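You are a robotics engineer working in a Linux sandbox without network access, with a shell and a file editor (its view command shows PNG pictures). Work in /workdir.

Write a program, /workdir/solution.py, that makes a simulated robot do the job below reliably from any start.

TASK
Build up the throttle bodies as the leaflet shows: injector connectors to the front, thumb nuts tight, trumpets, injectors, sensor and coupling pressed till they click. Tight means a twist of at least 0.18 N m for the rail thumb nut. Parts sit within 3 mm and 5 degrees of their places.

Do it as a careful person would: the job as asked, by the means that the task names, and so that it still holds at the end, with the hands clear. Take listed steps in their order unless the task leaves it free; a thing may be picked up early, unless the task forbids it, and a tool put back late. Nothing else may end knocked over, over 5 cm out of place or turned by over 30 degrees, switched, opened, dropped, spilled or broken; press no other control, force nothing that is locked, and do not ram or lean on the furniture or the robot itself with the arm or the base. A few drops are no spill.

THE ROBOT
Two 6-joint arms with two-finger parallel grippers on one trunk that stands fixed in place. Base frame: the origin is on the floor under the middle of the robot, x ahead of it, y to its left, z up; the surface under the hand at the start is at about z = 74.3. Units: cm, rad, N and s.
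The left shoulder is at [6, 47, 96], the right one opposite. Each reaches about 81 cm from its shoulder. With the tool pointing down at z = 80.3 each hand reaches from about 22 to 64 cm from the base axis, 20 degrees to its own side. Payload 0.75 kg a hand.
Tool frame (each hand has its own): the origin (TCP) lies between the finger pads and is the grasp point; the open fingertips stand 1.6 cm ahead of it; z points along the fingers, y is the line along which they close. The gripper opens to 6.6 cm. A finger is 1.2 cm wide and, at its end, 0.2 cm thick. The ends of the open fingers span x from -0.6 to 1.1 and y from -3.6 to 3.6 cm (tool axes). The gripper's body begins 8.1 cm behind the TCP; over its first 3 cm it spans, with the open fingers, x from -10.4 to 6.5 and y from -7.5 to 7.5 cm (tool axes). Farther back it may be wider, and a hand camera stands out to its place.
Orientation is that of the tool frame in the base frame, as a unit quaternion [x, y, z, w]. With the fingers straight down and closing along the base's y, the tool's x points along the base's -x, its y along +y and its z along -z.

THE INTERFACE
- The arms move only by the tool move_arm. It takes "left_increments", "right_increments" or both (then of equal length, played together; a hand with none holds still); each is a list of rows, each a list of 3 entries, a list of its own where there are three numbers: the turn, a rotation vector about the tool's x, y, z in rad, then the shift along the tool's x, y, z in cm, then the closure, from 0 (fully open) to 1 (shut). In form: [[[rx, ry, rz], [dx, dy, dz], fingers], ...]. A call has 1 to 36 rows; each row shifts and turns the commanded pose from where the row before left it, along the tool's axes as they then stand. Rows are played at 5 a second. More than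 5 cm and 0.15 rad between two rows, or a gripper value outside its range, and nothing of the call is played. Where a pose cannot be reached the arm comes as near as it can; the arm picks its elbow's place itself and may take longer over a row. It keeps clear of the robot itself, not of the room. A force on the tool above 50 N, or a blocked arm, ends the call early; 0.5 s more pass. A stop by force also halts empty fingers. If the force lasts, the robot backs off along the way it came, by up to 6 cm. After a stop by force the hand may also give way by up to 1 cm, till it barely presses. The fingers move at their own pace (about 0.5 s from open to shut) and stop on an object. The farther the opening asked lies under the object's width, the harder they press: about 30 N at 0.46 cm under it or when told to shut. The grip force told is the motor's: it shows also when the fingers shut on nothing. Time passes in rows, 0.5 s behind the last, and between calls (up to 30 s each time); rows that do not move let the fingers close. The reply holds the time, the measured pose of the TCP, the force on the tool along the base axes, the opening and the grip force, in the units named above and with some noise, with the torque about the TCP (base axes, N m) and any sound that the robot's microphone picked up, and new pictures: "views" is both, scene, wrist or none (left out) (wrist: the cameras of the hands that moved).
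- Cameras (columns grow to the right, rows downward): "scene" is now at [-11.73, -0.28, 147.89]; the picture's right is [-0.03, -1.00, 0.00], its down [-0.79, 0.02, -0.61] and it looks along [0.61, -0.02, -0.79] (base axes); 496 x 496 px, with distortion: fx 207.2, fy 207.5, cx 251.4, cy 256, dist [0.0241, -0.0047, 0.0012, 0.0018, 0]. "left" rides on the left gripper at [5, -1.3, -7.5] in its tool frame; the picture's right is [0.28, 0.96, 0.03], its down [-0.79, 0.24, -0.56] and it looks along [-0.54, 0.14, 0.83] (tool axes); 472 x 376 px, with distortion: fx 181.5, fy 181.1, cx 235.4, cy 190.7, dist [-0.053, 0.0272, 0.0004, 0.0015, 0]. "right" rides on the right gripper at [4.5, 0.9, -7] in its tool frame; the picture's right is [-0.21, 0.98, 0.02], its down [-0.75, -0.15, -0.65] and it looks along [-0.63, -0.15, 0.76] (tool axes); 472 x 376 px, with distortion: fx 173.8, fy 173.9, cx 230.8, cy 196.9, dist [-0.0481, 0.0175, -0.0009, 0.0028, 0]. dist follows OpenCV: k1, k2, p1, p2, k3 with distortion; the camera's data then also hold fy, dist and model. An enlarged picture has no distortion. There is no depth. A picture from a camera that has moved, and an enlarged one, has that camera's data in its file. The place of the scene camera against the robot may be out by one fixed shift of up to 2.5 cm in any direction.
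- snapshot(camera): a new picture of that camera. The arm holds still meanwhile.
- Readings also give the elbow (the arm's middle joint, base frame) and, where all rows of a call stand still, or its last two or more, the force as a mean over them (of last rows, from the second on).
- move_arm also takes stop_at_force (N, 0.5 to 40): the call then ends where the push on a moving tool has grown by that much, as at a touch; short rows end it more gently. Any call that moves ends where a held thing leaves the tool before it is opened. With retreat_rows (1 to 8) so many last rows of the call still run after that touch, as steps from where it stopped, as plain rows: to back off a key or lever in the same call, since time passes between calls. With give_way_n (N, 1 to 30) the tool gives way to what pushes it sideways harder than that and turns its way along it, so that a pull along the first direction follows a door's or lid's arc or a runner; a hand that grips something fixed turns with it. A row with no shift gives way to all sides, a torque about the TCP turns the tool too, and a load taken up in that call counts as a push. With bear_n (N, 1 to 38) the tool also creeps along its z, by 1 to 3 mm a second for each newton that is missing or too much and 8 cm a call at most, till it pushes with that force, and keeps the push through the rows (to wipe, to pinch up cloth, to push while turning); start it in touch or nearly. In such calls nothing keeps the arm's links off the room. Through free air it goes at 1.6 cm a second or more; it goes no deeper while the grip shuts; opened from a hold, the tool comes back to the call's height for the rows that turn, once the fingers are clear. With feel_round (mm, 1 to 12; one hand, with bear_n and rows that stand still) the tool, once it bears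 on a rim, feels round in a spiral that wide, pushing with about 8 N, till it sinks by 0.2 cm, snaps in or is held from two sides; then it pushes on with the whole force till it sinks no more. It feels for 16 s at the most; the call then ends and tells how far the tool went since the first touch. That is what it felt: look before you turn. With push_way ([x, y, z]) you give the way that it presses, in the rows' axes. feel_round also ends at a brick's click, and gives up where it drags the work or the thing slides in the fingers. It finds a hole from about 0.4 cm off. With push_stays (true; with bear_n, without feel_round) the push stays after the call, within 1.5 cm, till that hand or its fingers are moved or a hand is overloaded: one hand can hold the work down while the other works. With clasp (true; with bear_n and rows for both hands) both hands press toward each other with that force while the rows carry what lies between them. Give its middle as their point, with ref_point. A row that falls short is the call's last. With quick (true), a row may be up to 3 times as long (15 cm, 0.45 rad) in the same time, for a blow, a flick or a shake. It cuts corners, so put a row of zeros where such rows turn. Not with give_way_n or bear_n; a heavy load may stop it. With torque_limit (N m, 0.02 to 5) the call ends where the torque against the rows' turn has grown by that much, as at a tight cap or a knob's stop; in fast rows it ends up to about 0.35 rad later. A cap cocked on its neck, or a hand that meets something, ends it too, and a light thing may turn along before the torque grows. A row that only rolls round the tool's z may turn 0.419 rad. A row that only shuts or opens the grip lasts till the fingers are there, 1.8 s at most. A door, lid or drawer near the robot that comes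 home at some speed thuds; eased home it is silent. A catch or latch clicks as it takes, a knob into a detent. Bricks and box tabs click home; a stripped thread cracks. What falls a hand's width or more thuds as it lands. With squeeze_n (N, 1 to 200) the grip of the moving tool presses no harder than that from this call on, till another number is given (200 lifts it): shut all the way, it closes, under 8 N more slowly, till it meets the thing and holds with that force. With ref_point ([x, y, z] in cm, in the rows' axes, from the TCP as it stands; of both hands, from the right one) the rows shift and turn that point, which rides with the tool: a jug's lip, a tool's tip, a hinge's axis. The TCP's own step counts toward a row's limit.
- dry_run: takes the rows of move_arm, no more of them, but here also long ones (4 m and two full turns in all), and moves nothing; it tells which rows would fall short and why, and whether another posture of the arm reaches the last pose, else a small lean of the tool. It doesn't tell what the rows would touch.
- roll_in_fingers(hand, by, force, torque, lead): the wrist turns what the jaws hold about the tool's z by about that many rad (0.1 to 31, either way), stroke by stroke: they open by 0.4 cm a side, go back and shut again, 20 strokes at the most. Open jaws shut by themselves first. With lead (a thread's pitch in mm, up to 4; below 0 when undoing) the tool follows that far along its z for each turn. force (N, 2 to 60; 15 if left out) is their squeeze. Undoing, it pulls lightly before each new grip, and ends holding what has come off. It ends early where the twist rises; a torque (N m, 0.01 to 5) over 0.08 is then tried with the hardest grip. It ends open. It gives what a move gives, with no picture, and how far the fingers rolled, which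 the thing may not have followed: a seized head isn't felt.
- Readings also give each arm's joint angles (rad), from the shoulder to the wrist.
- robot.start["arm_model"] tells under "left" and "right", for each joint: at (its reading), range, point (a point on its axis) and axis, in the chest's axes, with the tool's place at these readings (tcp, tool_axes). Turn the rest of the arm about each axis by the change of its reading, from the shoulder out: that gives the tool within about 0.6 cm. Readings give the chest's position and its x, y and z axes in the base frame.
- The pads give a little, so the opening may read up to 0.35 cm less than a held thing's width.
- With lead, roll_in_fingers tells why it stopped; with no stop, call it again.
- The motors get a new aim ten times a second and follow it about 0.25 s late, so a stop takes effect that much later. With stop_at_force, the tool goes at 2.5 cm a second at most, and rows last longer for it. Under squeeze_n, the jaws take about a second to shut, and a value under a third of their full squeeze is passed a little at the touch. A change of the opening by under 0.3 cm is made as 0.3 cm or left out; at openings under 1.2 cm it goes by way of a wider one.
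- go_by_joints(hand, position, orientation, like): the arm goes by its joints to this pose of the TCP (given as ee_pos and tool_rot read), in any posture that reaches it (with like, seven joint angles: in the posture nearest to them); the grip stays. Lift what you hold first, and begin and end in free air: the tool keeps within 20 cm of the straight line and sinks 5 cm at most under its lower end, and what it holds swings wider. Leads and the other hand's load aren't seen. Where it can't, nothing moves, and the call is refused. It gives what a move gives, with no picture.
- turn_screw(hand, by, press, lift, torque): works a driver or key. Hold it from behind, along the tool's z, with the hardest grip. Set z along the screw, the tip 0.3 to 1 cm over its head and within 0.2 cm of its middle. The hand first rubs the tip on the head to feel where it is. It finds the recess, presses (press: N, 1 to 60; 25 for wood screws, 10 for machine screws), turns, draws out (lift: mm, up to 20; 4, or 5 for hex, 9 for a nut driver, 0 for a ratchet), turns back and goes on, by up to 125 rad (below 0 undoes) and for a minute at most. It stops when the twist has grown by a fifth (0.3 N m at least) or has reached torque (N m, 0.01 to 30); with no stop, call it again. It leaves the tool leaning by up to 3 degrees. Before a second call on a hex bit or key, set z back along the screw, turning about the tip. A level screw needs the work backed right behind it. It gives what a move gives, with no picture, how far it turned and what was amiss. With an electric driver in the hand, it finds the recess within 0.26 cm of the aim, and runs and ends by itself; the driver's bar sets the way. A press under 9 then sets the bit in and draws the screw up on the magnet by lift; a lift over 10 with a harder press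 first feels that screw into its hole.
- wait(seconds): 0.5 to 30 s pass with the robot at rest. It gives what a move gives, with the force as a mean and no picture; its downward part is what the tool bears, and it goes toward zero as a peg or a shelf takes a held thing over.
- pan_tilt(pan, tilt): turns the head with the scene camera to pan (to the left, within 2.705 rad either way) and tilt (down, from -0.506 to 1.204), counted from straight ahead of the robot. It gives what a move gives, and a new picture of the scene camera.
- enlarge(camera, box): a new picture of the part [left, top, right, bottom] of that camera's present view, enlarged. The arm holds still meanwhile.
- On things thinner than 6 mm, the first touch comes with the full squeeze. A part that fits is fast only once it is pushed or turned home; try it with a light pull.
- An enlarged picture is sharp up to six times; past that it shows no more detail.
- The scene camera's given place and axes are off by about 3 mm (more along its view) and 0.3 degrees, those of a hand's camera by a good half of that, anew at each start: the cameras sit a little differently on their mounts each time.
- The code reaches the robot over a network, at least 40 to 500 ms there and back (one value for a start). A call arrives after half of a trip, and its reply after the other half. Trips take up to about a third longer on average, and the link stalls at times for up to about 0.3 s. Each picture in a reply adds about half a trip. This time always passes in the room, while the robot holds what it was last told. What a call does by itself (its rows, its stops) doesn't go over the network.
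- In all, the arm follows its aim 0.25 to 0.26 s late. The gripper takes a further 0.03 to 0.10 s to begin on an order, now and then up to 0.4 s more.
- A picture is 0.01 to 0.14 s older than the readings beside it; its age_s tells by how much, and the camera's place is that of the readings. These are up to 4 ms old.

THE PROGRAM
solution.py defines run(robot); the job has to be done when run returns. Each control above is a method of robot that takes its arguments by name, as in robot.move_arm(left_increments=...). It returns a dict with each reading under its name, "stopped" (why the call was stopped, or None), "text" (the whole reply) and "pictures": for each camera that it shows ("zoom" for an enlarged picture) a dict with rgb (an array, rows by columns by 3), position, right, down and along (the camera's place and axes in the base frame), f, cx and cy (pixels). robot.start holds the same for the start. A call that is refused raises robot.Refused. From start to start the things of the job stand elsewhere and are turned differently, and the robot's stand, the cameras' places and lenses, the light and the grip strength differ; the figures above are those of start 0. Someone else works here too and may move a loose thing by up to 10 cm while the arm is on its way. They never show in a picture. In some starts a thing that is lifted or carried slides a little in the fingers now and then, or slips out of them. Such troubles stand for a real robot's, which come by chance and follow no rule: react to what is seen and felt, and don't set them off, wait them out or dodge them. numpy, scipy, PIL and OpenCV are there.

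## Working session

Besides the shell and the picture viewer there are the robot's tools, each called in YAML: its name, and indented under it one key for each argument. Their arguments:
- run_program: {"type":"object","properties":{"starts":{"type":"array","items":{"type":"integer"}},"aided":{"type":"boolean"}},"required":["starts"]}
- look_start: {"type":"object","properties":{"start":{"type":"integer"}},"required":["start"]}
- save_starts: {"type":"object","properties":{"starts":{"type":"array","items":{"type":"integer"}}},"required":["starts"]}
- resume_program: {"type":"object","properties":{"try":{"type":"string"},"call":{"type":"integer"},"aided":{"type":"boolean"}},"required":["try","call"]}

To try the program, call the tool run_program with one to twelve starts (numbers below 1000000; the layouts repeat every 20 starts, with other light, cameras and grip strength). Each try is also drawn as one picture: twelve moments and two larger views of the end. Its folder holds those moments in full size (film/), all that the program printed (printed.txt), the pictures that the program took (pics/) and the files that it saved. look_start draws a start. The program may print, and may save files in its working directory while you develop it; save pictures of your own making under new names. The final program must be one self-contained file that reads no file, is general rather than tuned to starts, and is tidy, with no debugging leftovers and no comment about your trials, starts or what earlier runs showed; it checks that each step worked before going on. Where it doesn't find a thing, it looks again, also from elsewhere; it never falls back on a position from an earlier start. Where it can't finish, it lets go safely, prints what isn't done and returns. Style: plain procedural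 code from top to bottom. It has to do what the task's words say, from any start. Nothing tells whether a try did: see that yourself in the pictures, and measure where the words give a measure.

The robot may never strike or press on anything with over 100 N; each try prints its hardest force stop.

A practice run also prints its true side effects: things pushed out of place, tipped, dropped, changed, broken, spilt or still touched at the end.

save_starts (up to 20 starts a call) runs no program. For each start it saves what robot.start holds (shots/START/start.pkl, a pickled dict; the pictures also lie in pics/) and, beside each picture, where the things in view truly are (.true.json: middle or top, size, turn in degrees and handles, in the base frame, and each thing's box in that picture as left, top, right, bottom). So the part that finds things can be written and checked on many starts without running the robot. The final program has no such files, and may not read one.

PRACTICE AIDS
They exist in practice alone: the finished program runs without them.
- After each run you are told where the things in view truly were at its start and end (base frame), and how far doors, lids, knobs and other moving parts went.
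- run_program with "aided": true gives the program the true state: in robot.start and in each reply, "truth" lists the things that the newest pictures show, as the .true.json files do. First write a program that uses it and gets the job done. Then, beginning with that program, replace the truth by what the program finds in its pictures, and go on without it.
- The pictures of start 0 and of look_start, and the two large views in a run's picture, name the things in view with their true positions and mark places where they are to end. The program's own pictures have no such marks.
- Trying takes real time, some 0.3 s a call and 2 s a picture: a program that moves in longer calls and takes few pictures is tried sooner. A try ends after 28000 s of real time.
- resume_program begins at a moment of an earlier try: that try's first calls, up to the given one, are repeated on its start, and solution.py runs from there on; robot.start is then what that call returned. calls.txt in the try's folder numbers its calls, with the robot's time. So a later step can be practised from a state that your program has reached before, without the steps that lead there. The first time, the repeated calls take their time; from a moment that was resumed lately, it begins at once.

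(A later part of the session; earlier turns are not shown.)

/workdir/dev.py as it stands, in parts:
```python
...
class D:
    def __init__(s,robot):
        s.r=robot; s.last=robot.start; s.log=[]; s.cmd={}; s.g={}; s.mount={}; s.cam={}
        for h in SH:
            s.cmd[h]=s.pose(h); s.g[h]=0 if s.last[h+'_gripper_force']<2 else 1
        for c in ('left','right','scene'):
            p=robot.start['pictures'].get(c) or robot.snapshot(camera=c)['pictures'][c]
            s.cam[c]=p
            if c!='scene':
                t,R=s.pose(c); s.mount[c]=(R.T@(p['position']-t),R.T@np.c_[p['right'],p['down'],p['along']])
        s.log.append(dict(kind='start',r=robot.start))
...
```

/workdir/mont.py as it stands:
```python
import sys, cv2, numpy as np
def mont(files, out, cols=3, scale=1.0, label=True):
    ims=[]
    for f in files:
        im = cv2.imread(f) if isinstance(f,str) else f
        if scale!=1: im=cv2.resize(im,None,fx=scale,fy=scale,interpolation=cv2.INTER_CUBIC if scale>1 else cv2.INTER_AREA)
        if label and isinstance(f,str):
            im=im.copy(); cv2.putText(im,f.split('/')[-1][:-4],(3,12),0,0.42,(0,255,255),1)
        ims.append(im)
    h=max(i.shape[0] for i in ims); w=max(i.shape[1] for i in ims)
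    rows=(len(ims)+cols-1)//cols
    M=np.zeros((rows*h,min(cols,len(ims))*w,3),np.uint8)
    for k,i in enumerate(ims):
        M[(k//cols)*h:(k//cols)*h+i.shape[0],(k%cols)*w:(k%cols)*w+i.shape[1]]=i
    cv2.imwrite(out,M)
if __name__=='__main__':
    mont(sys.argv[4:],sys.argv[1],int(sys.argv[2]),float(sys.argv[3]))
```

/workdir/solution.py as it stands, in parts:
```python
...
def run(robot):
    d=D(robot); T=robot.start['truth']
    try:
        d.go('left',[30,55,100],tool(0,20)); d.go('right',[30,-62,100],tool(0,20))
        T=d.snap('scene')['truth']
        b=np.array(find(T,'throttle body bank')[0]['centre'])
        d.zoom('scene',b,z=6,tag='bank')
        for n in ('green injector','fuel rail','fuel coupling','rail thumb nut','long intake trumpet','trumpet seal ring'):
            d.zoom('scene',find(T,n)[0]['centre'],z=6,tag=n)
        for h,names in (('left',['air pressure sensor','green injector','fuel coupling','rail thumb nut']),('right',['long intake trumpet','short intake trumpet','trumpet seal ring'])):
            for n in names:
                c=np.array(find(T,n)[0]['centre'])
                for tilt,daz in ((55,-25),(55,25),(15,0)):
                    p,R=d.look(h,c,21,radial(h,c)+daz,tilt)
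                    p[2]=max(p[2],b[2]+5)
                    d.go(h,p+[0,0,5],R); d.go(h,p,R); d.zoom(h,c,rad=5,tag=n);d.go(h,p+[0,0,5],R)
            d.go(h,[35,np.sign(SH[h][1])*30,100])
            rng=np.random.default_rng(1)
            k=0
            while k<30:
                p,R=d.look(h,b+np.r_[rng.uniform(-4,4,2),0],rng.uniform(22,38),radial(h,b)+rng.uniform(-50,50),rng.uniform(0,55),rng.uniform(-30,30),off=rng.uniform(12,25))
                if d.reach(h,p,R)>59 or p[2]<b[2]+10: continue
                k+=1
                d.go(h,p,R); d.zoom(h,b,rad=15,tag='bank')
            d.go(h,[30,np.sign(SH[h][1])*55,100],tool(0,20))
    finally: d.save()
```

run_program:
  starts: [18,0,6]
  aided: true

```text
start 18: the program crashed; ended at 9 s after 3 calls; force stops 0; side effects: none; picture: runs/005_start18/film.png
truly, at the start (base frame, cm): trumpet seal ring middle [36.2, -4.8, 73.6]; trumpet seal ring middle [31.4, -38.0, 73.6]; trumpet seal ring middle [68.7, -22.9, 73.6]; fuel rail middle [32.9, 37.2, 74.8], turned -180.0 degrees; short intake trumpet middle [59.7, -36.3, 75.2], turned 104.0 degrees; green injector middle [54.9, 27.4, 76.5], turned -84.0 degrees; long intake trumpet middle [56.3, -51.1, 76.3], turned 95.0 degrees; green injector middle [55.4, 22.6, 76.5], turned -84.0 degrees; short intake trumpet middle [54.6, -28.5, 75.2], turned -63.0 degrees; green injector middle [55.9, 17.8, 76.5], turned -84.0 degrees; air pressure sensor middle [55.0, 32.2, 75.9], turned -84.0 degrees; fuel coupling middle [40.7, 29.9, 74.1], turned 44.0 degrees; rail thumb nut middle [34.6, 15.2, 74.0], turned 48.0 degrees; rail thumb nut middle [44.6, 13.6, 74.0], turned 116.0 degrees; throttle body bank middle [52.6, -5.7, 78.4],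 turned -61.0 degrees
truly, at the end (base frame, cm): trumpet seal ring middle [36.2, -4.8, 73.6]; trumpet seal ring middle [31.4, -38.0, 73.6]; trumpet seal ring middle [68.7, -22.9, 73.6]; fuel rail middle [32.9, 37.2, 74.8], turned -180.0 degrees; short intake trumpet middle [59.7, -36.3, 75.2], turned 104.0 degrees; green injector middle [54.9, 27.4, 76.5], turned -84.0 degrees; long intake trumpet middle [56.3, -51.1, 76.3], turned 95.0 degrees; green injector middle [55.4, 22.6, 76.5], turned -84.0 degrees; short intake trumpet middle [54.6, -28.5, 75.2], turned -63.0 degrees; green injector middle [55.9, 17.8, 76.5], turned -84.0 degrees; air pressure sensor middle [55.0, 32.2, 75.9], turned -84.0 degrees; fuel coupling middle [40.7, 29.9, 74.1], turned 44.0 degrees; rail thumb nut middle [34.6, 15.2, 74.0], turned 48.0 degrees; rail thumb nut middle [44.6, 13.6, 74.0], turned 116.0 degrees
Traceback (most recent call last):
  File "solution.py", line 8, in run
    b=np.array(find(T,'throttle body bank')[0]['centre'])
               ~~~~~~~~~~~~~~~~~~~~~~~~~~~~^^^
IndexError: list index out of range

start 0: the program crashed; ended at 8 s after 3 calls; force stops 0; side effects: none; picture: runs/005_start0/film.png
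truly, at the start (base frame, cm): trumpet seal ring middle [40.7, 5.3, 74.6]; trumpet seal ring middle [24.9, -37.9, 74.6]; trumpet seal ring middle [32.3, -4.1, 74.6]; fuel rail middle [56.9, 43.4, 75.9], turned 64.0 degrees; short intake trumpet middle [62.2, -26.8, 76.3], turned -129.0 degrees; green injector middle [63.2, 29.1, 77.5], turned -96.0 degrees; long intake trumpet middle [63.3, -36.7, 77.3], turned 50.0 degrees; green injector middle [62.7, 24.4, 77.5], turned -96.0 degrees; short intake trumpet middle [51.6, -32.9, 76.3], turned 64.0 degrees; green injector middle [62.2, 19.7, 77.5], turned -96.0 degrees; air pressure sensor middle [64.2, 33.8, 76.9], turned -96.0 degrees; fuel coupling middle [42.2, 16.5, 76.0], turned 89.0 degrees; rail thumb nut middle [54.9, 24.4, 75.0], turned 119.0 degrees; rail thumb nut middle [45.1, 25.2, 75.0], turned 102.0 degrees; throttle body bank middle [53.4, -1.1, 79.4], turned -125.0 degrees
truly, at the end (base frame, cm): trumpet seal ring middle [40.7, 5.3, 74.6]; trumpet seal ring middle [24.9, -37.9, 74.6]; trumpet seal ring middle [32.3, -4.1, 74.6]; fuel rail middle [56.9, 43.4, 75.9], turned 64.0 degrees; short intake trumpet middle [62.2, -26.8, 76.3], turned -129.0 degrees; green injector middle [63.2, 29.1, 77.5], turned -96.0 degrees; long intake trumpet middle [63.3, -36.7, 77.3], turned 50.0 degrees; green injector middle [62.7, 24.4, 77.5], turned -96.0 degrees; short intake trumpet middle [51.6, -32.9, 76.3], turned 64.0 degrees; green injector middle [62.2, 19.7, 77.5], turned -96.0 degrees; air pressure sensor middle [64.2, 33.8, 76.9], turned -96.0 degrees; fuel coupling middle [42.2, 16.5, 76.0], turned 89.0 degrees; rail thumb nut middle [54.9, 24.4, 75.0], turned 119.0 degrees; rail thumb nut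 middle [45.1, 25.2, 75.0], turned 102.0 degrees
Traceback (most recent call last):
  File "solution.py", line 8, in run
    b=np.array(find(T,'throttle body bank')[0]['centre'])
               ~~~~~~~~~~~~~~~~~~~~~~~~~~~~^^^
IndexError: list index out of range

start 6: the program crashed; ended at 9 s after 3 calls; force stops 0; side effects: none; picture: runs/005_start6/film.png
truly, at the start (base frame, cm): trumpet seal ring middle [31.0, -11.4, 75.3]; trumpet seal ring middle [54.8, -44.9, 75.3]; trumpet seal ring middle [57.2, -34.7, 75.3]; fuel rail middle [52.5, 9.9, 76.5], turned -83.0 degrees; short intake trumpet middle [52.7, -65.6, 76.8], turned 135.0 degrees; green injector middle [58.9, 10.6, 78.0], turned -96.0 degrees; long intake trumpet middle [45.2, -44.8, 77.8], turned 78.0 degrees; green injector middle [58.4, 6.2, 78.0], turned -96.0 degrees; short intake trumpet middle [52.7, -56.3, 76.8], turned 89.0 degrees; green injector middle [57.9, 1.8, 78.0], turned -96.0 degrees; air pressure sensor middle [59.9, 15.0, 77.5], turned -96.0 degrees; fuel coupling middle [32.2, -4.7, 75.8], turned -91.0 degrees; rail thumb nut middle [47.1, 9.4, 75.7], turned 78.0 degrees; rail thumb nut middle [43.7, 18.8, 75.7], turned 79.0 degrees; throttle body bank middle [48.2, -20.5, 79.8], turned -96.0 degrees
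truly, at the end (base frame, cm): trumpet seal ring middle [31.0, -11.4, 75.3]; trumpet seal ring middle [54.8, -44.9, 75.3]; trumpet seal ring middle [57.2, -34.7, 75.3]; fuel rail middle [52.5, 9.9, 76.5], turned -83.0 degrees; short intake trumpet middle [52.7, -65.6, 76.8], turned 135.0 degrees; green injector middle [58.9, 10.6, 78.0], turned -96.0 degrees; long intake trumpet middle [45.2, -44.8, 77.8], turned 78.0 degrees; green injector middle [58.4, 6.2, 78.0], turned -96.0 degrees; short intake trumpet middle [52.7, -56.3, 76.8], turned 89.0 degrees; green injector middle [57.9, 1.8, 78.0], turned -96.0 degrees; air pressure sensor middle [59.9, 15.0, 77.5], turned -96.0 degrees; fuel coupling middle [32.2, -4.7, 75.8], turned -91.0 degrees; rail thumb nut middle [47.1, 9.4, 75.7], turned 78.0 degrees; rail thumb nut middle [43.7, 18.8, 75.7], turned 79.0 degrees
Traceback (most recent call last):
  File "solution.py", line 8, in run
    b=np.array(find(T,'throttle body bank')[0]['centre'])
               ~~~~~~~~~~~~~~~~~~~~~~~~~~~~^^^
IndexError: list index out of range
```

```bash
cd /workdir; ls runs; df -h . | tail -1; free -g | head -2
```

```text
002_start0
003_start0
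005_start0
005_start18
005_start6
/dev/vda        252G  1.5G   80G   2% /
               total        used        free      shared  buff/cache   available
Mem:               3           0           3           0           0           3
```

```bash
cd /workdir; sed -i "s/T=d.snap('scene')\['truth'\]/T=T+d.snap('scene')['truth']/" solution.py
```

```text
(no output)
```

run_program:
  starts: [18,0,6]
  aided: true

```text
start 18: the program ran to its end; ended at 309 s after 218 calls; force stops 1, the hardest at 50 N; side effects: none; picture: runs/006_start18/film.png
truly, at the start (base frame, cm): trumpet seal ring middle [36.2, -4.8, 73.6]; trumpet seal ring middle [31.4, -38.0, 73.6]; trumpet seal ring middle [68.7, -22.9, 73.6]; fuel rail middle [32.9, 37.2, 74.8], turned -180.0 degrees; short intake trumpet middle [59.7, -36.3, 75.2], turned 104.0 degrees; green injector middle [54.9, 27.4, 76.5], turned -84.0 degrees; long intake trumpet middle [56.3, -51.1, 76.3], turned 95.0 degrees; green injector middle [55.4, 22.6, 76.5], turned -84.0 degrees; short intake trumpet middle [54.6, -28.5, 75.2], turned -63.0 degrees; green injector middle [55.9, 17.8, 76.5], turned -84.0 degrees; air pressure sensor middle [55.0, 32.2, 75.9], turned -84.0 degrees; fuel coupling middle [40.7, 29.9, 74.1], turned 44.0 degrees; rail thumb nut middle [34.6, 15.2, 74.0], turned 48.0 degrees; rail thumb nut middle [44.6, 13.6, 74.0], turned 116.0 degrees; throttle body bank middle [52.6, -5.7, 78.4], turned -61.0 degrees
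truly, at the end (base frame, cm): trumpet seal ring middle [35.5, -2.9, 73.6]; trumpet seal ring middle [31.4, -38.0, 73.6]; trumpet seal ring middle [68.7, -22.9, 73.6]; fuel rail middle [32.9, 37.2, 74.8], turned -180.0 degrees; short intake trumpet middle [59.7, -36.3, 75.2], turned 104.0 degrees; green injector middle [54.9, 27.4, 76.5], turned -84.0 degrees; long intake trumpet middle [56.3, -51.1, 76.3], turned 95.0 degrees; green injector middle [55.4, 22.6, 76.5], turned -84.0 degrees; short intake trumpet middle [54.6, -28.5, 75.2], turned -63.0 degrees; green injector middle [55.9, 17.8, 76.5], turned -84.0 degrees; air pressure sensor middle [55.0, 32.2, 75.9], turned -84.0 degrees; fuel coupling middle [40.7, 29.9, 74.1], turned 44.0 degrees; rail thumb nut middle [34.6, 15.2, 74.0], turned 48.0 degrees; rail thumb nut middle [44.6, 13.6, 74.0], turned 116.0 degrees
STOP  stopped in row 15 (right hand): the force on the tool passed its limit at 50 N (the readings are from after the stop); the commanded pose is now the measured one

start 0: the program ran to its end; ended at 253 s after 218 calls; force stops 0; side effects: none; picture: runs/006_start0/film.png
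truly, at the start (base frame, cm): trumpet seal ring middle [40.7, 5.3, 74.6]; trumpet seal ring middle [24.9, -37.9, 74.6]; trumpet seal ring middle [32.3, -4.1, 74.6]; fuel rail middle [56.9, 43.4, 75.9], turned 64.0 degrees; short intake trumpet middle [62.2, -26.8, 76.3], turned -129.0 degrees; green injector middle [63.2, 29.1, 77.5], turned -96.0 degrees; long intake trumpet middle [63.3, -36.7, 77.3], turned 50.0 degrees; green injector middle [62.7, 24.4, 77.5], turned -96.0 degrees; short intake trumpet middle [51.6, -32.9, 76.3], turned 64.0 degrees; green injector middle [62.2, 19.7, 77.5], turned -96.0 degrees; air pressure sensor middle [64.2, 33.8, 76.9], turned -96.0 degrees; fuel coupling middle [42.2, 16.5, 76.0], turned 89.0 degrees; rail thumb nut middle [54.9, 24.4, 75.0], turned 119.0 degrees; rail thumb nut middle [45.1, 25.2, 75.0], turned 102.0 degrees; throttle body bank middle [53.4, -1.1, 79.4], turned -125.0 degrees
truly, at the end (base frame, cm): trumpet seal ring middle [40.7, 5.3, 74.6]; trumpet seal ring middle [24.9, -37.9, 74.6]; trumpet seal ring middle [32.3, -4.1, 74.6]; fuel rail middle [56.9, 43.4, 75.9], turned 64.0 degrees; short intake trumpet middle [62.2, -26.8, 76.3], turned -129.0 degrees; green injector middle [63.2, 29.1, 77.5], turned -96.0 degrees; long intake trumpet middle [63.3, -36.7, 77.3], turned 50.0 degrees; green injector middle [62.7, 24.4, 77.5], turned -96.0 degrees; short intake trumpet middle [52.5, -36.2, 76.3], turned 106.0 degrees; green injector middle [62.2, 19.7, 77.5], turned -96.0 degrees; air pressure sensor middle [64.2, 33.8, 76.9], turned -96.0 degrees; fuel coupling middle [42.2, 16.5, 76.0], turned 89.0 degrees; rail thumb nut middle [54.9, 24.4, 75.0], turned 119.0 degrees; rail thumb nut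 middle [45.1, 25.2, 75.0], turned 102.0 degrees; throttle body bank middle [53.4, -1.1, 79.4], turned -125.0 degrees

start 6: the program ran to its end; ended at 313 s after 218 calls; force stops 0; side effects: none; picture: runs/006_start6/film.png
truly, at the start (base frame, cm): trumpet seal ring middle [31.0, -11.4, 75.3]; trumpet seal ring middle [54.8, -44.9, 75.3]; trumpet seal ring middle [57.2, -34.7, 75.3]; fuel rail middle [52.5, 9.9, 76.5], turned -83.0 degrees; short intake trumpet middle [52.7, -65.6, 76.8], turned 135.0 degrees; green injector middle [58.9, 10.6, 78.0], turned -96.0 degrees; long intake trumpet middle [45.2, -44.8, 77.8], turned 78.0 degrees; green injector middle [58.4, 6.2, 78.0], turned -96.0 degrees; short intake trumpet middle [52.7, -56.3, 76.8], turned 89.0 degrees; green injector middle [57.9, 1.8, 78.0], turned -96.0 degrees; air pressure sensor middle [59.9, 15.0, 77.5], turned -96.0 degrees; fuel coupling middle [32.2, -4.7, 75.8], turned -91.0 degrees; rail thumb nut middle [47.1, 9.4, 75.7], turned 78.0 degrees; rail thumb nut middle [43.7, 18.8, 75.7], turned 79.0 degrees; throttle body bank middle [48.2, -20.5, 79.8], turned -96.0 degrees
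truly, at the end (base frame, cm): trumpet seal ring middle [31.0, -11.4, 75.3]; trumpet seal ring middle [54.8, -44.9, 75.3]; trumpet seal ring middle [57.2, -34.7, 75.3]; fuel rail middle [52.5, 9.9, 76.5], turned -83.0 degrees; short intake trumpet middle [52.7, -65.6, 76.8], turned 135.0 degrees; green injector middle [58.9, 10.6, 78.0], turned -96.0 degrees; long intake trumpet middle [45.2, -44.8, 77.8], turned 78.0 degrees; green injector middle [58.4, 6.2, 78.0], turned -96.0 degrees; short intake trumpet middle [52.7, -56.3, 76.8], turned 89.0 degrees; green injector middle [57.9, 1.8, 78.0], turned -96.0 degrees; air pressure sensor middle [59.9, 15.0, 77.5], turned -96.0 degrees; fuel coupling middle [32.2, -4.7, 75.8], turned -91.0 degrees; rail thumb nut middle [47.1, 9.4, 75.7], turned 78.0 degrees; rail thumb nut middle [43.7, 18.8, 75.7], turned 79.0 degrees; throttle body leaflet middle [81.8, -12.2, 88.0], turned -96.0 degrees; throttle body bank middle [48.2, -20.5, 79.8], turned -96.0 degrees
```

```bash
cd /workdir; ls -l --time-style=full-iso runs/006*/log.pkl runs/006*/solution.py; python3 mont.py tmp/a.png 4 1 $(ls runs/006_start18/pics/*zoom.png | sed -n 8,23p)
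```

```text
-rw-r--r-- 1 agent agent 51703160 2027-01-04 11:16:46.089444306 +0000 runs/006_start0/log.pkl
-rw-r--r-- 1 agent agent     1586 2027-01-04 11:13:08.922995928 +0000 runs/006_start0/solution.py
-rw-r--r-- 1 agent agent 51678680 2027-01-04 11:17:19.789445538 +0000 runs/006_start18/log.pkl
-rw-r--r-- 1 agent agent     1586 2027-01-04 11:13:08.909436369 +0000 runs/006_start18/solution.py
-rw-r--r-- 1 agent agent 51703468 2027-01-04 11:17:24.925445726 +0000 runs/006_start6/log.pkl
-rw-r--r-- 1 agent agent     1586 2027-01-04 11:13:12.837981045 +0000 runs/006_start6/solution.py
```

View /workdir/tmp/a.png

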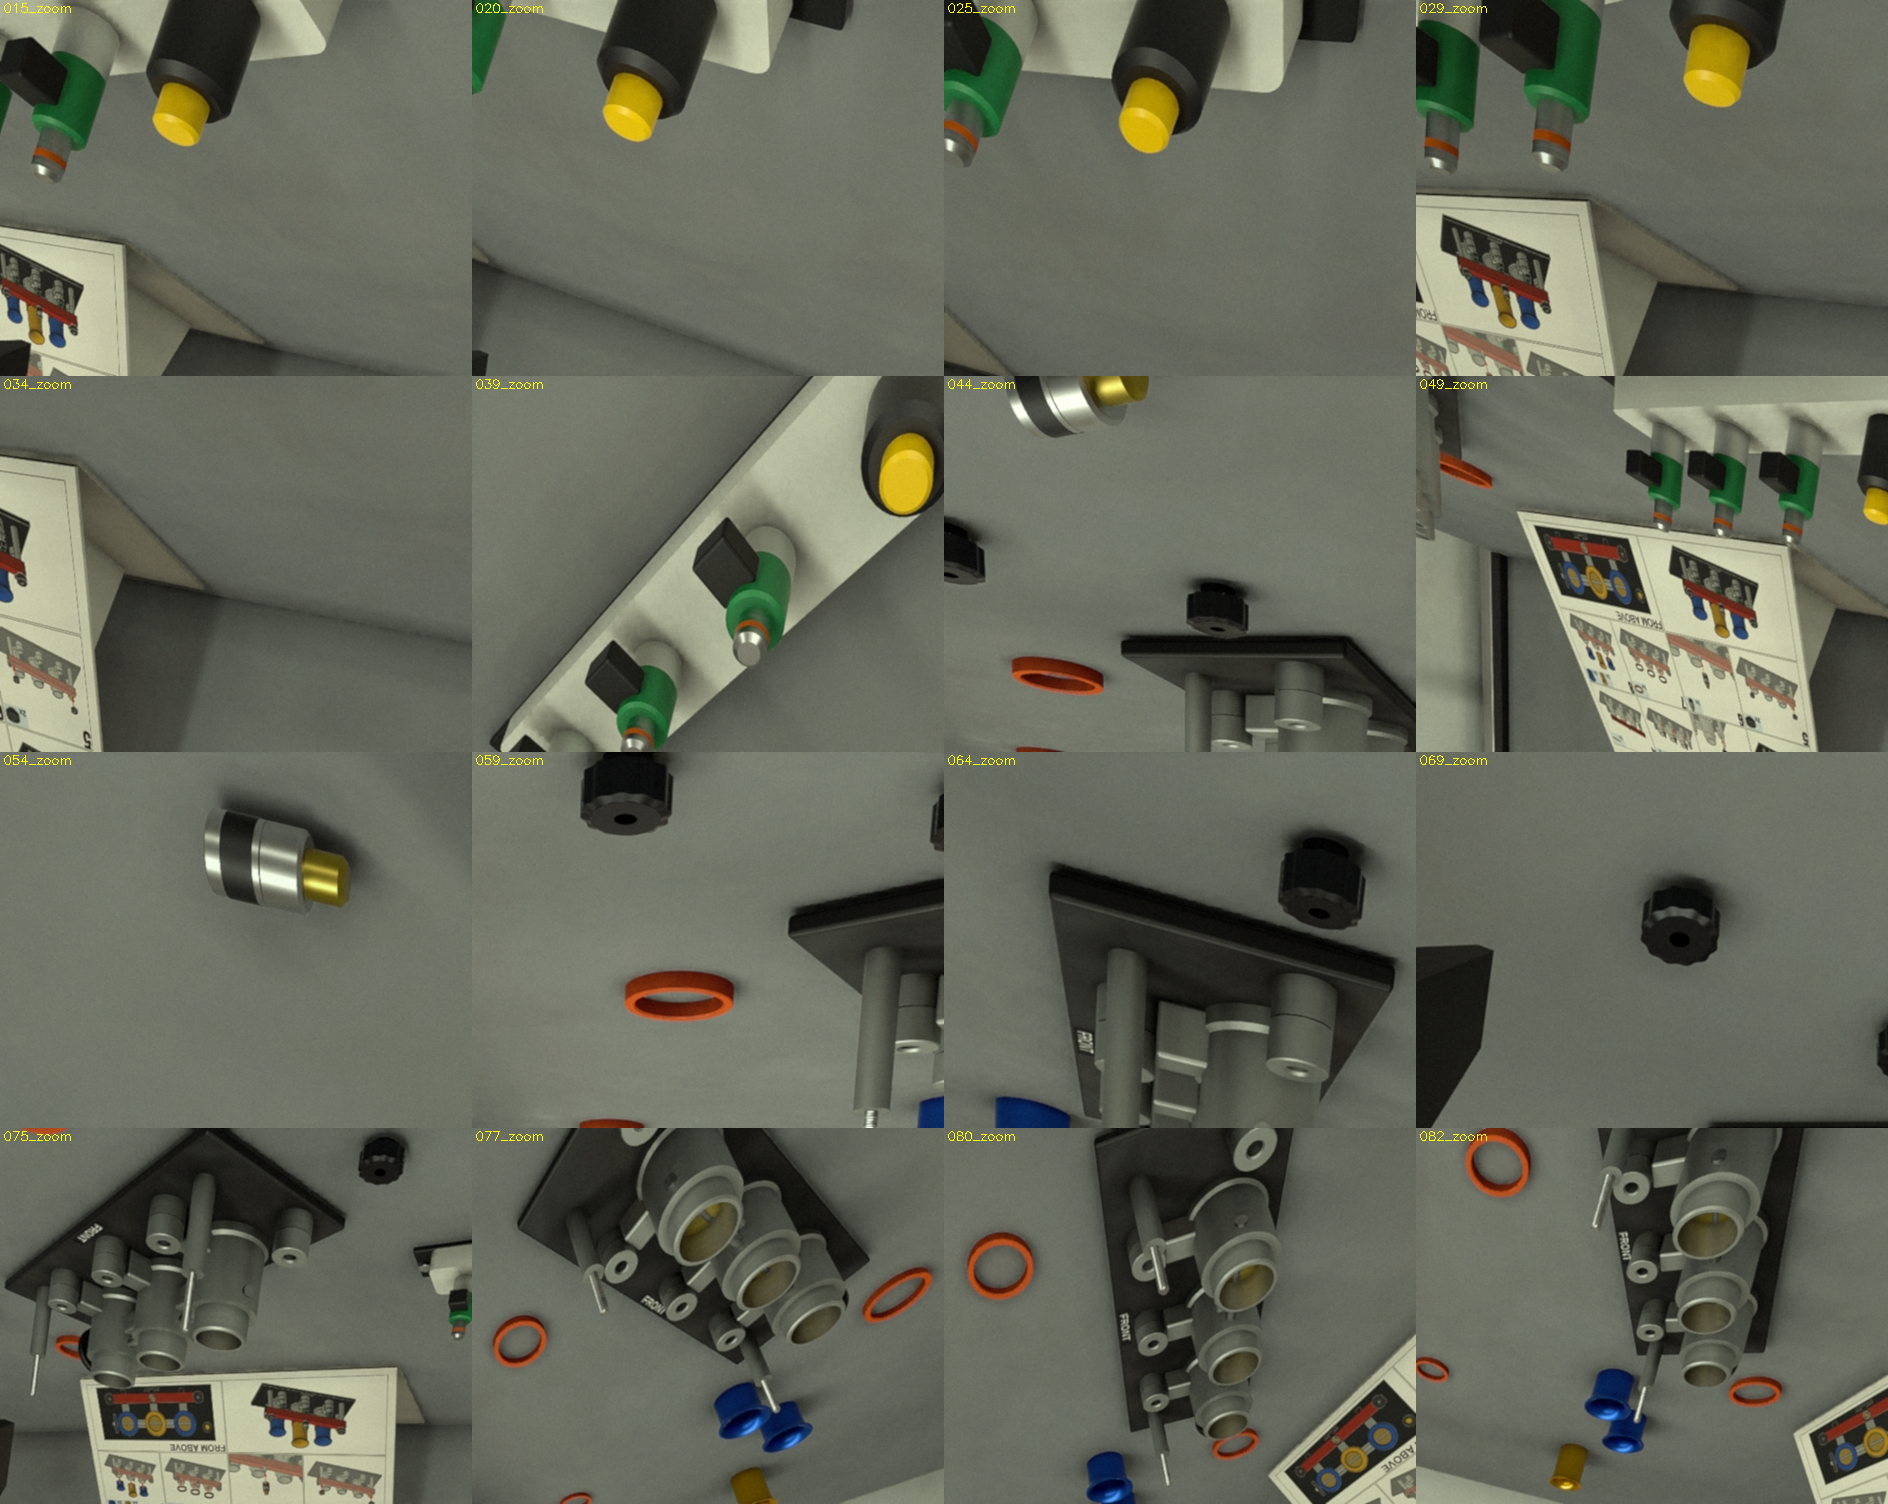

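```bash
cd /workdir; cat > vis.py <<'EOF'
import numpy as np, cv2
from scipy.spatial.transform import Rotation as Rot
def rv(v): return cv2.Rodrigues(np.array(v,float))[0]
def vr(R): return Rot.from_matrix(R).as_rotvec()
def frame(R=None,t=(0,0,0)):
    T=np.eye(4); T[:3,3]=t
    if R is not None: T[:3,:3]=R
    return T
def inv(T): return frame(T[:3,:3].T,-T[:3,:3].T@T[:3,3])
def app(T,p): return np.asarray(p,float)@T[:3,:3].T+T[:3,3]
def rz(a): return rv([0,0,a])
def camT(p): 
    R=np.c_[p['right'],p['down'],p['along']]; u,_,v=np.linalg.svd(R); return frame(u@v,p['position'])
def pix(pic,q):
    z=np.maximum(q[...,2],1e-3)
    return np.stack([pic['cx']+pic['f']*q[...,0]/z,pic['cy']+pic['f']*q[...,1]/z],-1)
def nudge(d,pivot):
    R=rv(d[3:6]); return frame(R,pivot-R@pivot+d[:3])
# model: dict(lathes=[(x,y,[(r,z,flag)...])], boxes=[(lo,hi,flag)])
def hidden(model,P,eye):
    D=eye-P; L=np.linalg.norm(D,axis=1); D=D/L[:,None]
    out=np.zeros(len(P),bool)
    a2=D[:,0]**2+D[:,1]**2; dz=np.where(abs(D[:,2])<1e-9,1e-9,D[:,2])
    for x,y,prof in model['lathes']:
        px,py=P[:,0]-x,P[:,1]-y; b2=px*D[:,0]+py*D[:,1]; c2=px*px+py*py
        for (r0,z0,*_),(r1,z1,*_) in zip(prof,prof[1:]):
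            if abs(z1-z0)<1e-3:
                t=(z0-P[:,2])/dz; rr=c2+2*b2*t+a2*t*t
                out|=(t>0.04)&(t<L)&(rr<max(r0,r1)**2)&(rr>min(r0,r1)**2)
                continue
            k=(r1-r0)/(z1-z0); e=r0-0.004+k*(P[:,2]-z0); g=k*D[:,2]
            a=a2-g*g; a=np.where(abs(a)<1e-9,1e-9,a); b=b2-e*g; c=c2-e*e; disc=b*b-a*c; sq=np.sqrt(np.maximum(disc,0))
            for t in ((-b+sq)/a,(-b-sq)/a):
                z=P[:,2]+t*D[:,2]
                out|=(disc>0)&(t>0.06)&(t<L)&(z>min(z0,z1))&(z<max(z0,z1))
    for lo,hi,*_ in model['boxes']:
        Ds=np.where(abs(D)<1e-9,1e-9,D); t0=(np.array(lo)+0.01-P)/Ds; t1=(np.array(hi)-0.01-P)/Ds
        tn=np.minimum(t0,t1).max(1); tf=np.maximum(t0,t1).min(1)
        out|=(tf>tn)&(tf>0.03)&(tn<L)
    return out
def edges(model,eye,gap,counts=None):
    P=[];T=[];ID=[];k=0; cnt=[]
    def num(length,least):
        n=counts[len(cnt)] if counts is not None else max(least,int(length/gap))
        cnt.append(n); return n
    def line(a,b):
        a=np.array(a,float);b=np.array(b,float);l=np.linalg.norm(b-a);n=num(l,0)
        u=(np.arange(n)+.5)/max(n,1); P.append(a+u[:,None]*(b-a)); T.append(np.tile((b-a)/max(l,1e-9),(n,1)))
    for x,y,prof in model['lathes']:
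        for r,z,*f in prof:
            if r>0 and not f:
                n=num(2*np.pi*r,12); a=np.arange(n)*2*np.pi/n
                P.append(np.c_[x+r*np.cos(a),y+r*np.sin(a),np.full(n,z)]); T.append(np.c_[-np.sin(a),np.cos(a),np.zeros(n)])
        d=np.hypot(eye[0]-x,eye[1]-y); az=np.arctan2(eye[1]-y,eye[0]-x)
        for (r0,z0,*_),(r1,z1,*_) in zip(prof,prof[1:]):
            if z1>z0+1e-3:
                c=(r0+(r1-r0)/(z1-z0)*(eye[2]-z0))/d
                for sg in (1,-1):
                    a=az+sg*np.arccos(np.clip(c,-1,1)); u=np.array([np.cos(a),np.sin(a)])
                    A=[x+r0*u[0],y+r0*u[1],z0]
                    line(A,[x+r1*u[0],y+r1*u[1],z1] if abs(c)<1 else A)
    for lo,hi,*f in model['boxes']:
        if f and f[0]==0: continue
        for ax in range(3):
            for i in (0,1):
                for j in (0,1):
                    a=list(lo); a[(ax+1)%3]=(lo,hi)[i][(ax+1)%3]; a[(ax+2)%3]=(lo,hi)[j][(ax+2)%3]; b=list(a); b[ax]=hi[ax]
                    if f and f[0]==1 and ax<2 and a[2]==lo[2]: continue
                    line(a,b)
    return np.vstack(P),np.vstack(T),cnt
def grads(pic,sig=1.0):
    key=('g',sig)
    if key not in pic:
        im=np.log(cv2.GaussianBlur(pic['rgb'].astype(np.float32),(0,0),sig)+30)
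        pic[key]=(cv2.Sobel(im,cv2.CV_32F,1,0,scale=sig/8),cv2.Sobel(im,cv2.CV_32F,0,1,scale=sig/8))
    return pic[key]
def samples(pic,model,C,s=1,px=4):
    """C: object (unit scale) -> camera"""
    eye=inv(C)[:3,3]/s
    gap=px*max(C[2,3],3)/s/pic['f']
    P,T,cnt=edges(model,eye,gap)
    q=app(C,P*s); uv=pix(pic,q); t=pix(pic,app(C,(P+0.01*T)*s))-uv; l=np.linalg.norm(t,axis=1)+1e-9
    H,W=pic['rgb'].shape[:2]
    ok=(q[:,2]>1)&(uv[:,0]>2)&(uv[:,0]<W-3)&(uv[:,1]>2)&(uv[:,1]<H-3)&(l>0.25*0.01*s*pic['f']/np.maximum(q[:,2],1))
    ok[ok]=~hidden(model,P[ok],eye)
    n=np.c_[t[:,1],-t[:,0]]/l[:,None]
    return P[ok],uv[ok],n[ok],(eye,gap,cnt,ok)
def across(pic,uv,n,reach,sig=1.0):
    gx,gy=grads(pic,sig); o=np.arange(-reach,reach+.01,0.5)
    X=(uv[:,0,None]+o*n[:,0,None]).astype(np.float32); Y=(uv[:,1,None]+o*n[:,1,None]).astype(np.float32)
    a=cv2.remap(gx,X,Y,cv2.INTER_CUBIC); b=cv2.remap(gy,X,Y,cv2.INTER_CUBIC)
    gn=np.linalg.norm(a*n[:,0,None,None]+b*n[:,1,None,None],axis=2); gt=np.linalg.norm(a*n[:,1,None,None]-b*n[:,0,None,None],axis=2)
    return o,gn,gt
def match(pic,uv,n,reach,sig=1.0):
    o,gn,gt=across(pic,uv,n,reach,sig)
    pk=np.zeros(gn.shape,bool); pk[:,1:-1]=(gn[:,1:-1]>=gn[:,:-2])&(gn[:,1:-1]>gn[:,2:])
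    pk&=(gn>0.025)&(gt<0.5*gn)
    sc=pk*gn/(gn+0.08)*np.exp(-0.5*(o/(0.6*reach))**2)
    j=np.clip(sc.argmax(1),1,len(o)-2); i=np.arange(len(uv))
    a,b,c=gn[i,j-1],gn[i,j],gn[i,j+1]
    off=o[j]+0.25*np.clip((a-c)/np.minimum(a-2*b+c,-1e-9),-1,1)
    return off,pk[i,j]*b/(b+0.08)
def omaps(pic,sig,spread):
    gx,gy=grads(pic,sig); M=[]
    for k in range(8):
        c,s=np.cos(k*np.pi/8),np.sin(k*np.pi/8)
        gn=np.sqrt(((gx*c+gy*s)**2).sum(2)); gt=np.sqrt(((gx*s-gy*c)**2).sum(2))
        m=np.maximum(gn-1.5*gt-0.01,0); m=(m/(m+0.05)).astype(np.float32)
        m=cv2.GaussianBlur(m,(0,0),spread)
        M.append(m-0.7*cv2.blur(m,(25,25)))
    return np.array(M)
def search(pic,M,uv,n,reach,step):
    k=np.round(np.arctan2(n[:,1],n[:,0])/(np.pi/8)).astype(int)%8
    r=int(reach); Mp=np.pad(M,((0,0),(r,r),(r,r))); S=0
    for (u,v),kk in zip(np.round(uv).astype(int),k):
        S=S+Mp[kk,v:v+2*r+1:step,u:u+2*r+1:step]
    j=np.unravel_index(np.argmax(S),S.shape)
    return np.array([j[1]*step-r,j[0]*step-r],float),S.max()/len(uv)
def fit(pic,model,C,s=1,reaches=(8,6,4,3,2,2),px=4):
    for reach in reaches:
        P,uv,n,_=samples(pic,model,C,s,px)
        off,w=match(pic,uv,n,reach)
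        q=app(C,P*s); pv=q.mean(0)
        J=np.stack([((pix(pic,app(nudge(e*1e-4,pv),q))-uv)*n).sum(1)/1e-4 for e in np.eye(6)],1)
        d=np.zeros(6)
        for it in range(6):
            r=off-J@d; ww=w/(1+(r/(0.25*reach))**2)**2
            A=J.T@(J*ww[:,None])+np.diag([1,1,1,400,400,400.]); d=np.linalg.solve(A,J.T@(ww*off))
        C=nudge(d,pv)@C
    return C,np.mean((w>0)&(abs(r)<1)),A
def draw(pic,model,C,s=1,up=2,px=3,im=None,col=(0,255,0)):
    if im is None: im=cv2.resize(pic['rgb'][:,:,::-1],None,fx=up,fy=up,interpolation=cv2.INTER_CUBIC)
    P,uv,n,_=samples(pic,model,C,s,px)
    for u,v in (uv+.5)*up-.5: cv2.circle(im,(int(round(u*8)),int(round(v*8))),5,col,-1,cv2.LINE_AA,3)
    return im
EOF
cat > models.py <<'EOF'
BP=dict(L=15,W=6,ph=0.8,pz=0.0,pitch=7.5,by=2.0,br=2.3,bz=7.0,nr=1.9,nz=8.8,ir=1.6,fr=2.5,fz=1.3,sy=-3.5,sr=1.1,sz=3.6,hr=0.45,px=11.5,pr=0.7,ptz=7.0,tr=0.25,tz=10.4,ex=-13,ey=3,ez=3.6,er=1.1)
def bank(p=BP):
    g=type('o',(),p); L=[]
    for i in (-1,0,1):
        L.append((i*g.pitch,g.by,[(g.fr,g.ph),(g.fr,g.fz),(g.br,g.fz,0),(g.br,g.bz),(g.nr,g.bz),(g.nr,g.nz),(g.ir,g.nz),(g.ir,4,0),(0,4)]))
        L.append((i*g.pitch,g.sy,[(g.sr,g.ph),(g.sr,g.sz),(g.hr,g.sz),(0,g.sz)]))
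    for i in (-1,1):
        L.append((i*g.px,g.sy,[(g.pr,g.ph),(g.pr,g.ptz),(g.tr,g.ptz,0),(g.tr,g.tz),(0,g.tz)]))
    L.append((g.ex,g.ey,[(g.er,g.ph),(g.er,g.ez),(g.hr,g.ez),(0,g.ez)]))
    return dict(lathes=L,boxes=[((-g.L,-g.W,g.pz),(g.L,g.W,g.ph))])
EOF
cat > t4.py <<'EOF'
from vis import *; from models import *; import pickle; from mont import mont
ims=[]
for st in (18,0,6):
    log=pickle.load(open(f'runs/006_start{st}/log.pkl','rb'))
    b=[t for t in log[0]['r']['truth'] if t['name']=='throttle body bank'][0]
    B=frame(rz(np.radians(b['yaw'])),[*b['centre'][:2],b['foot_top_z'][0]]); s=b['size'][0]/30
    pic=[l for l in log if l.get('tag')=='bank'][0]['pic']
    C=inv(camT(pic))@B; m=bank()
    P,uv,n,_=samples(pic,m,C,s); sh,sc=search(pic,omaps(pic,1.5,1.5),uv,n,50,1); print(sh,sc)
    C[:2,3]+=sh*C[2,3]/pic['f']
    ims.append(draw(pic,m,C,s,up=2.2)[220:880])
mont(ims,'tmp/a.png',2)
EOF
python3 t4.py
```

```text
[ 7. 21.] 0.21803606
[-11.   0.] 0.24183029
[11. -9.] 0.28608164
```

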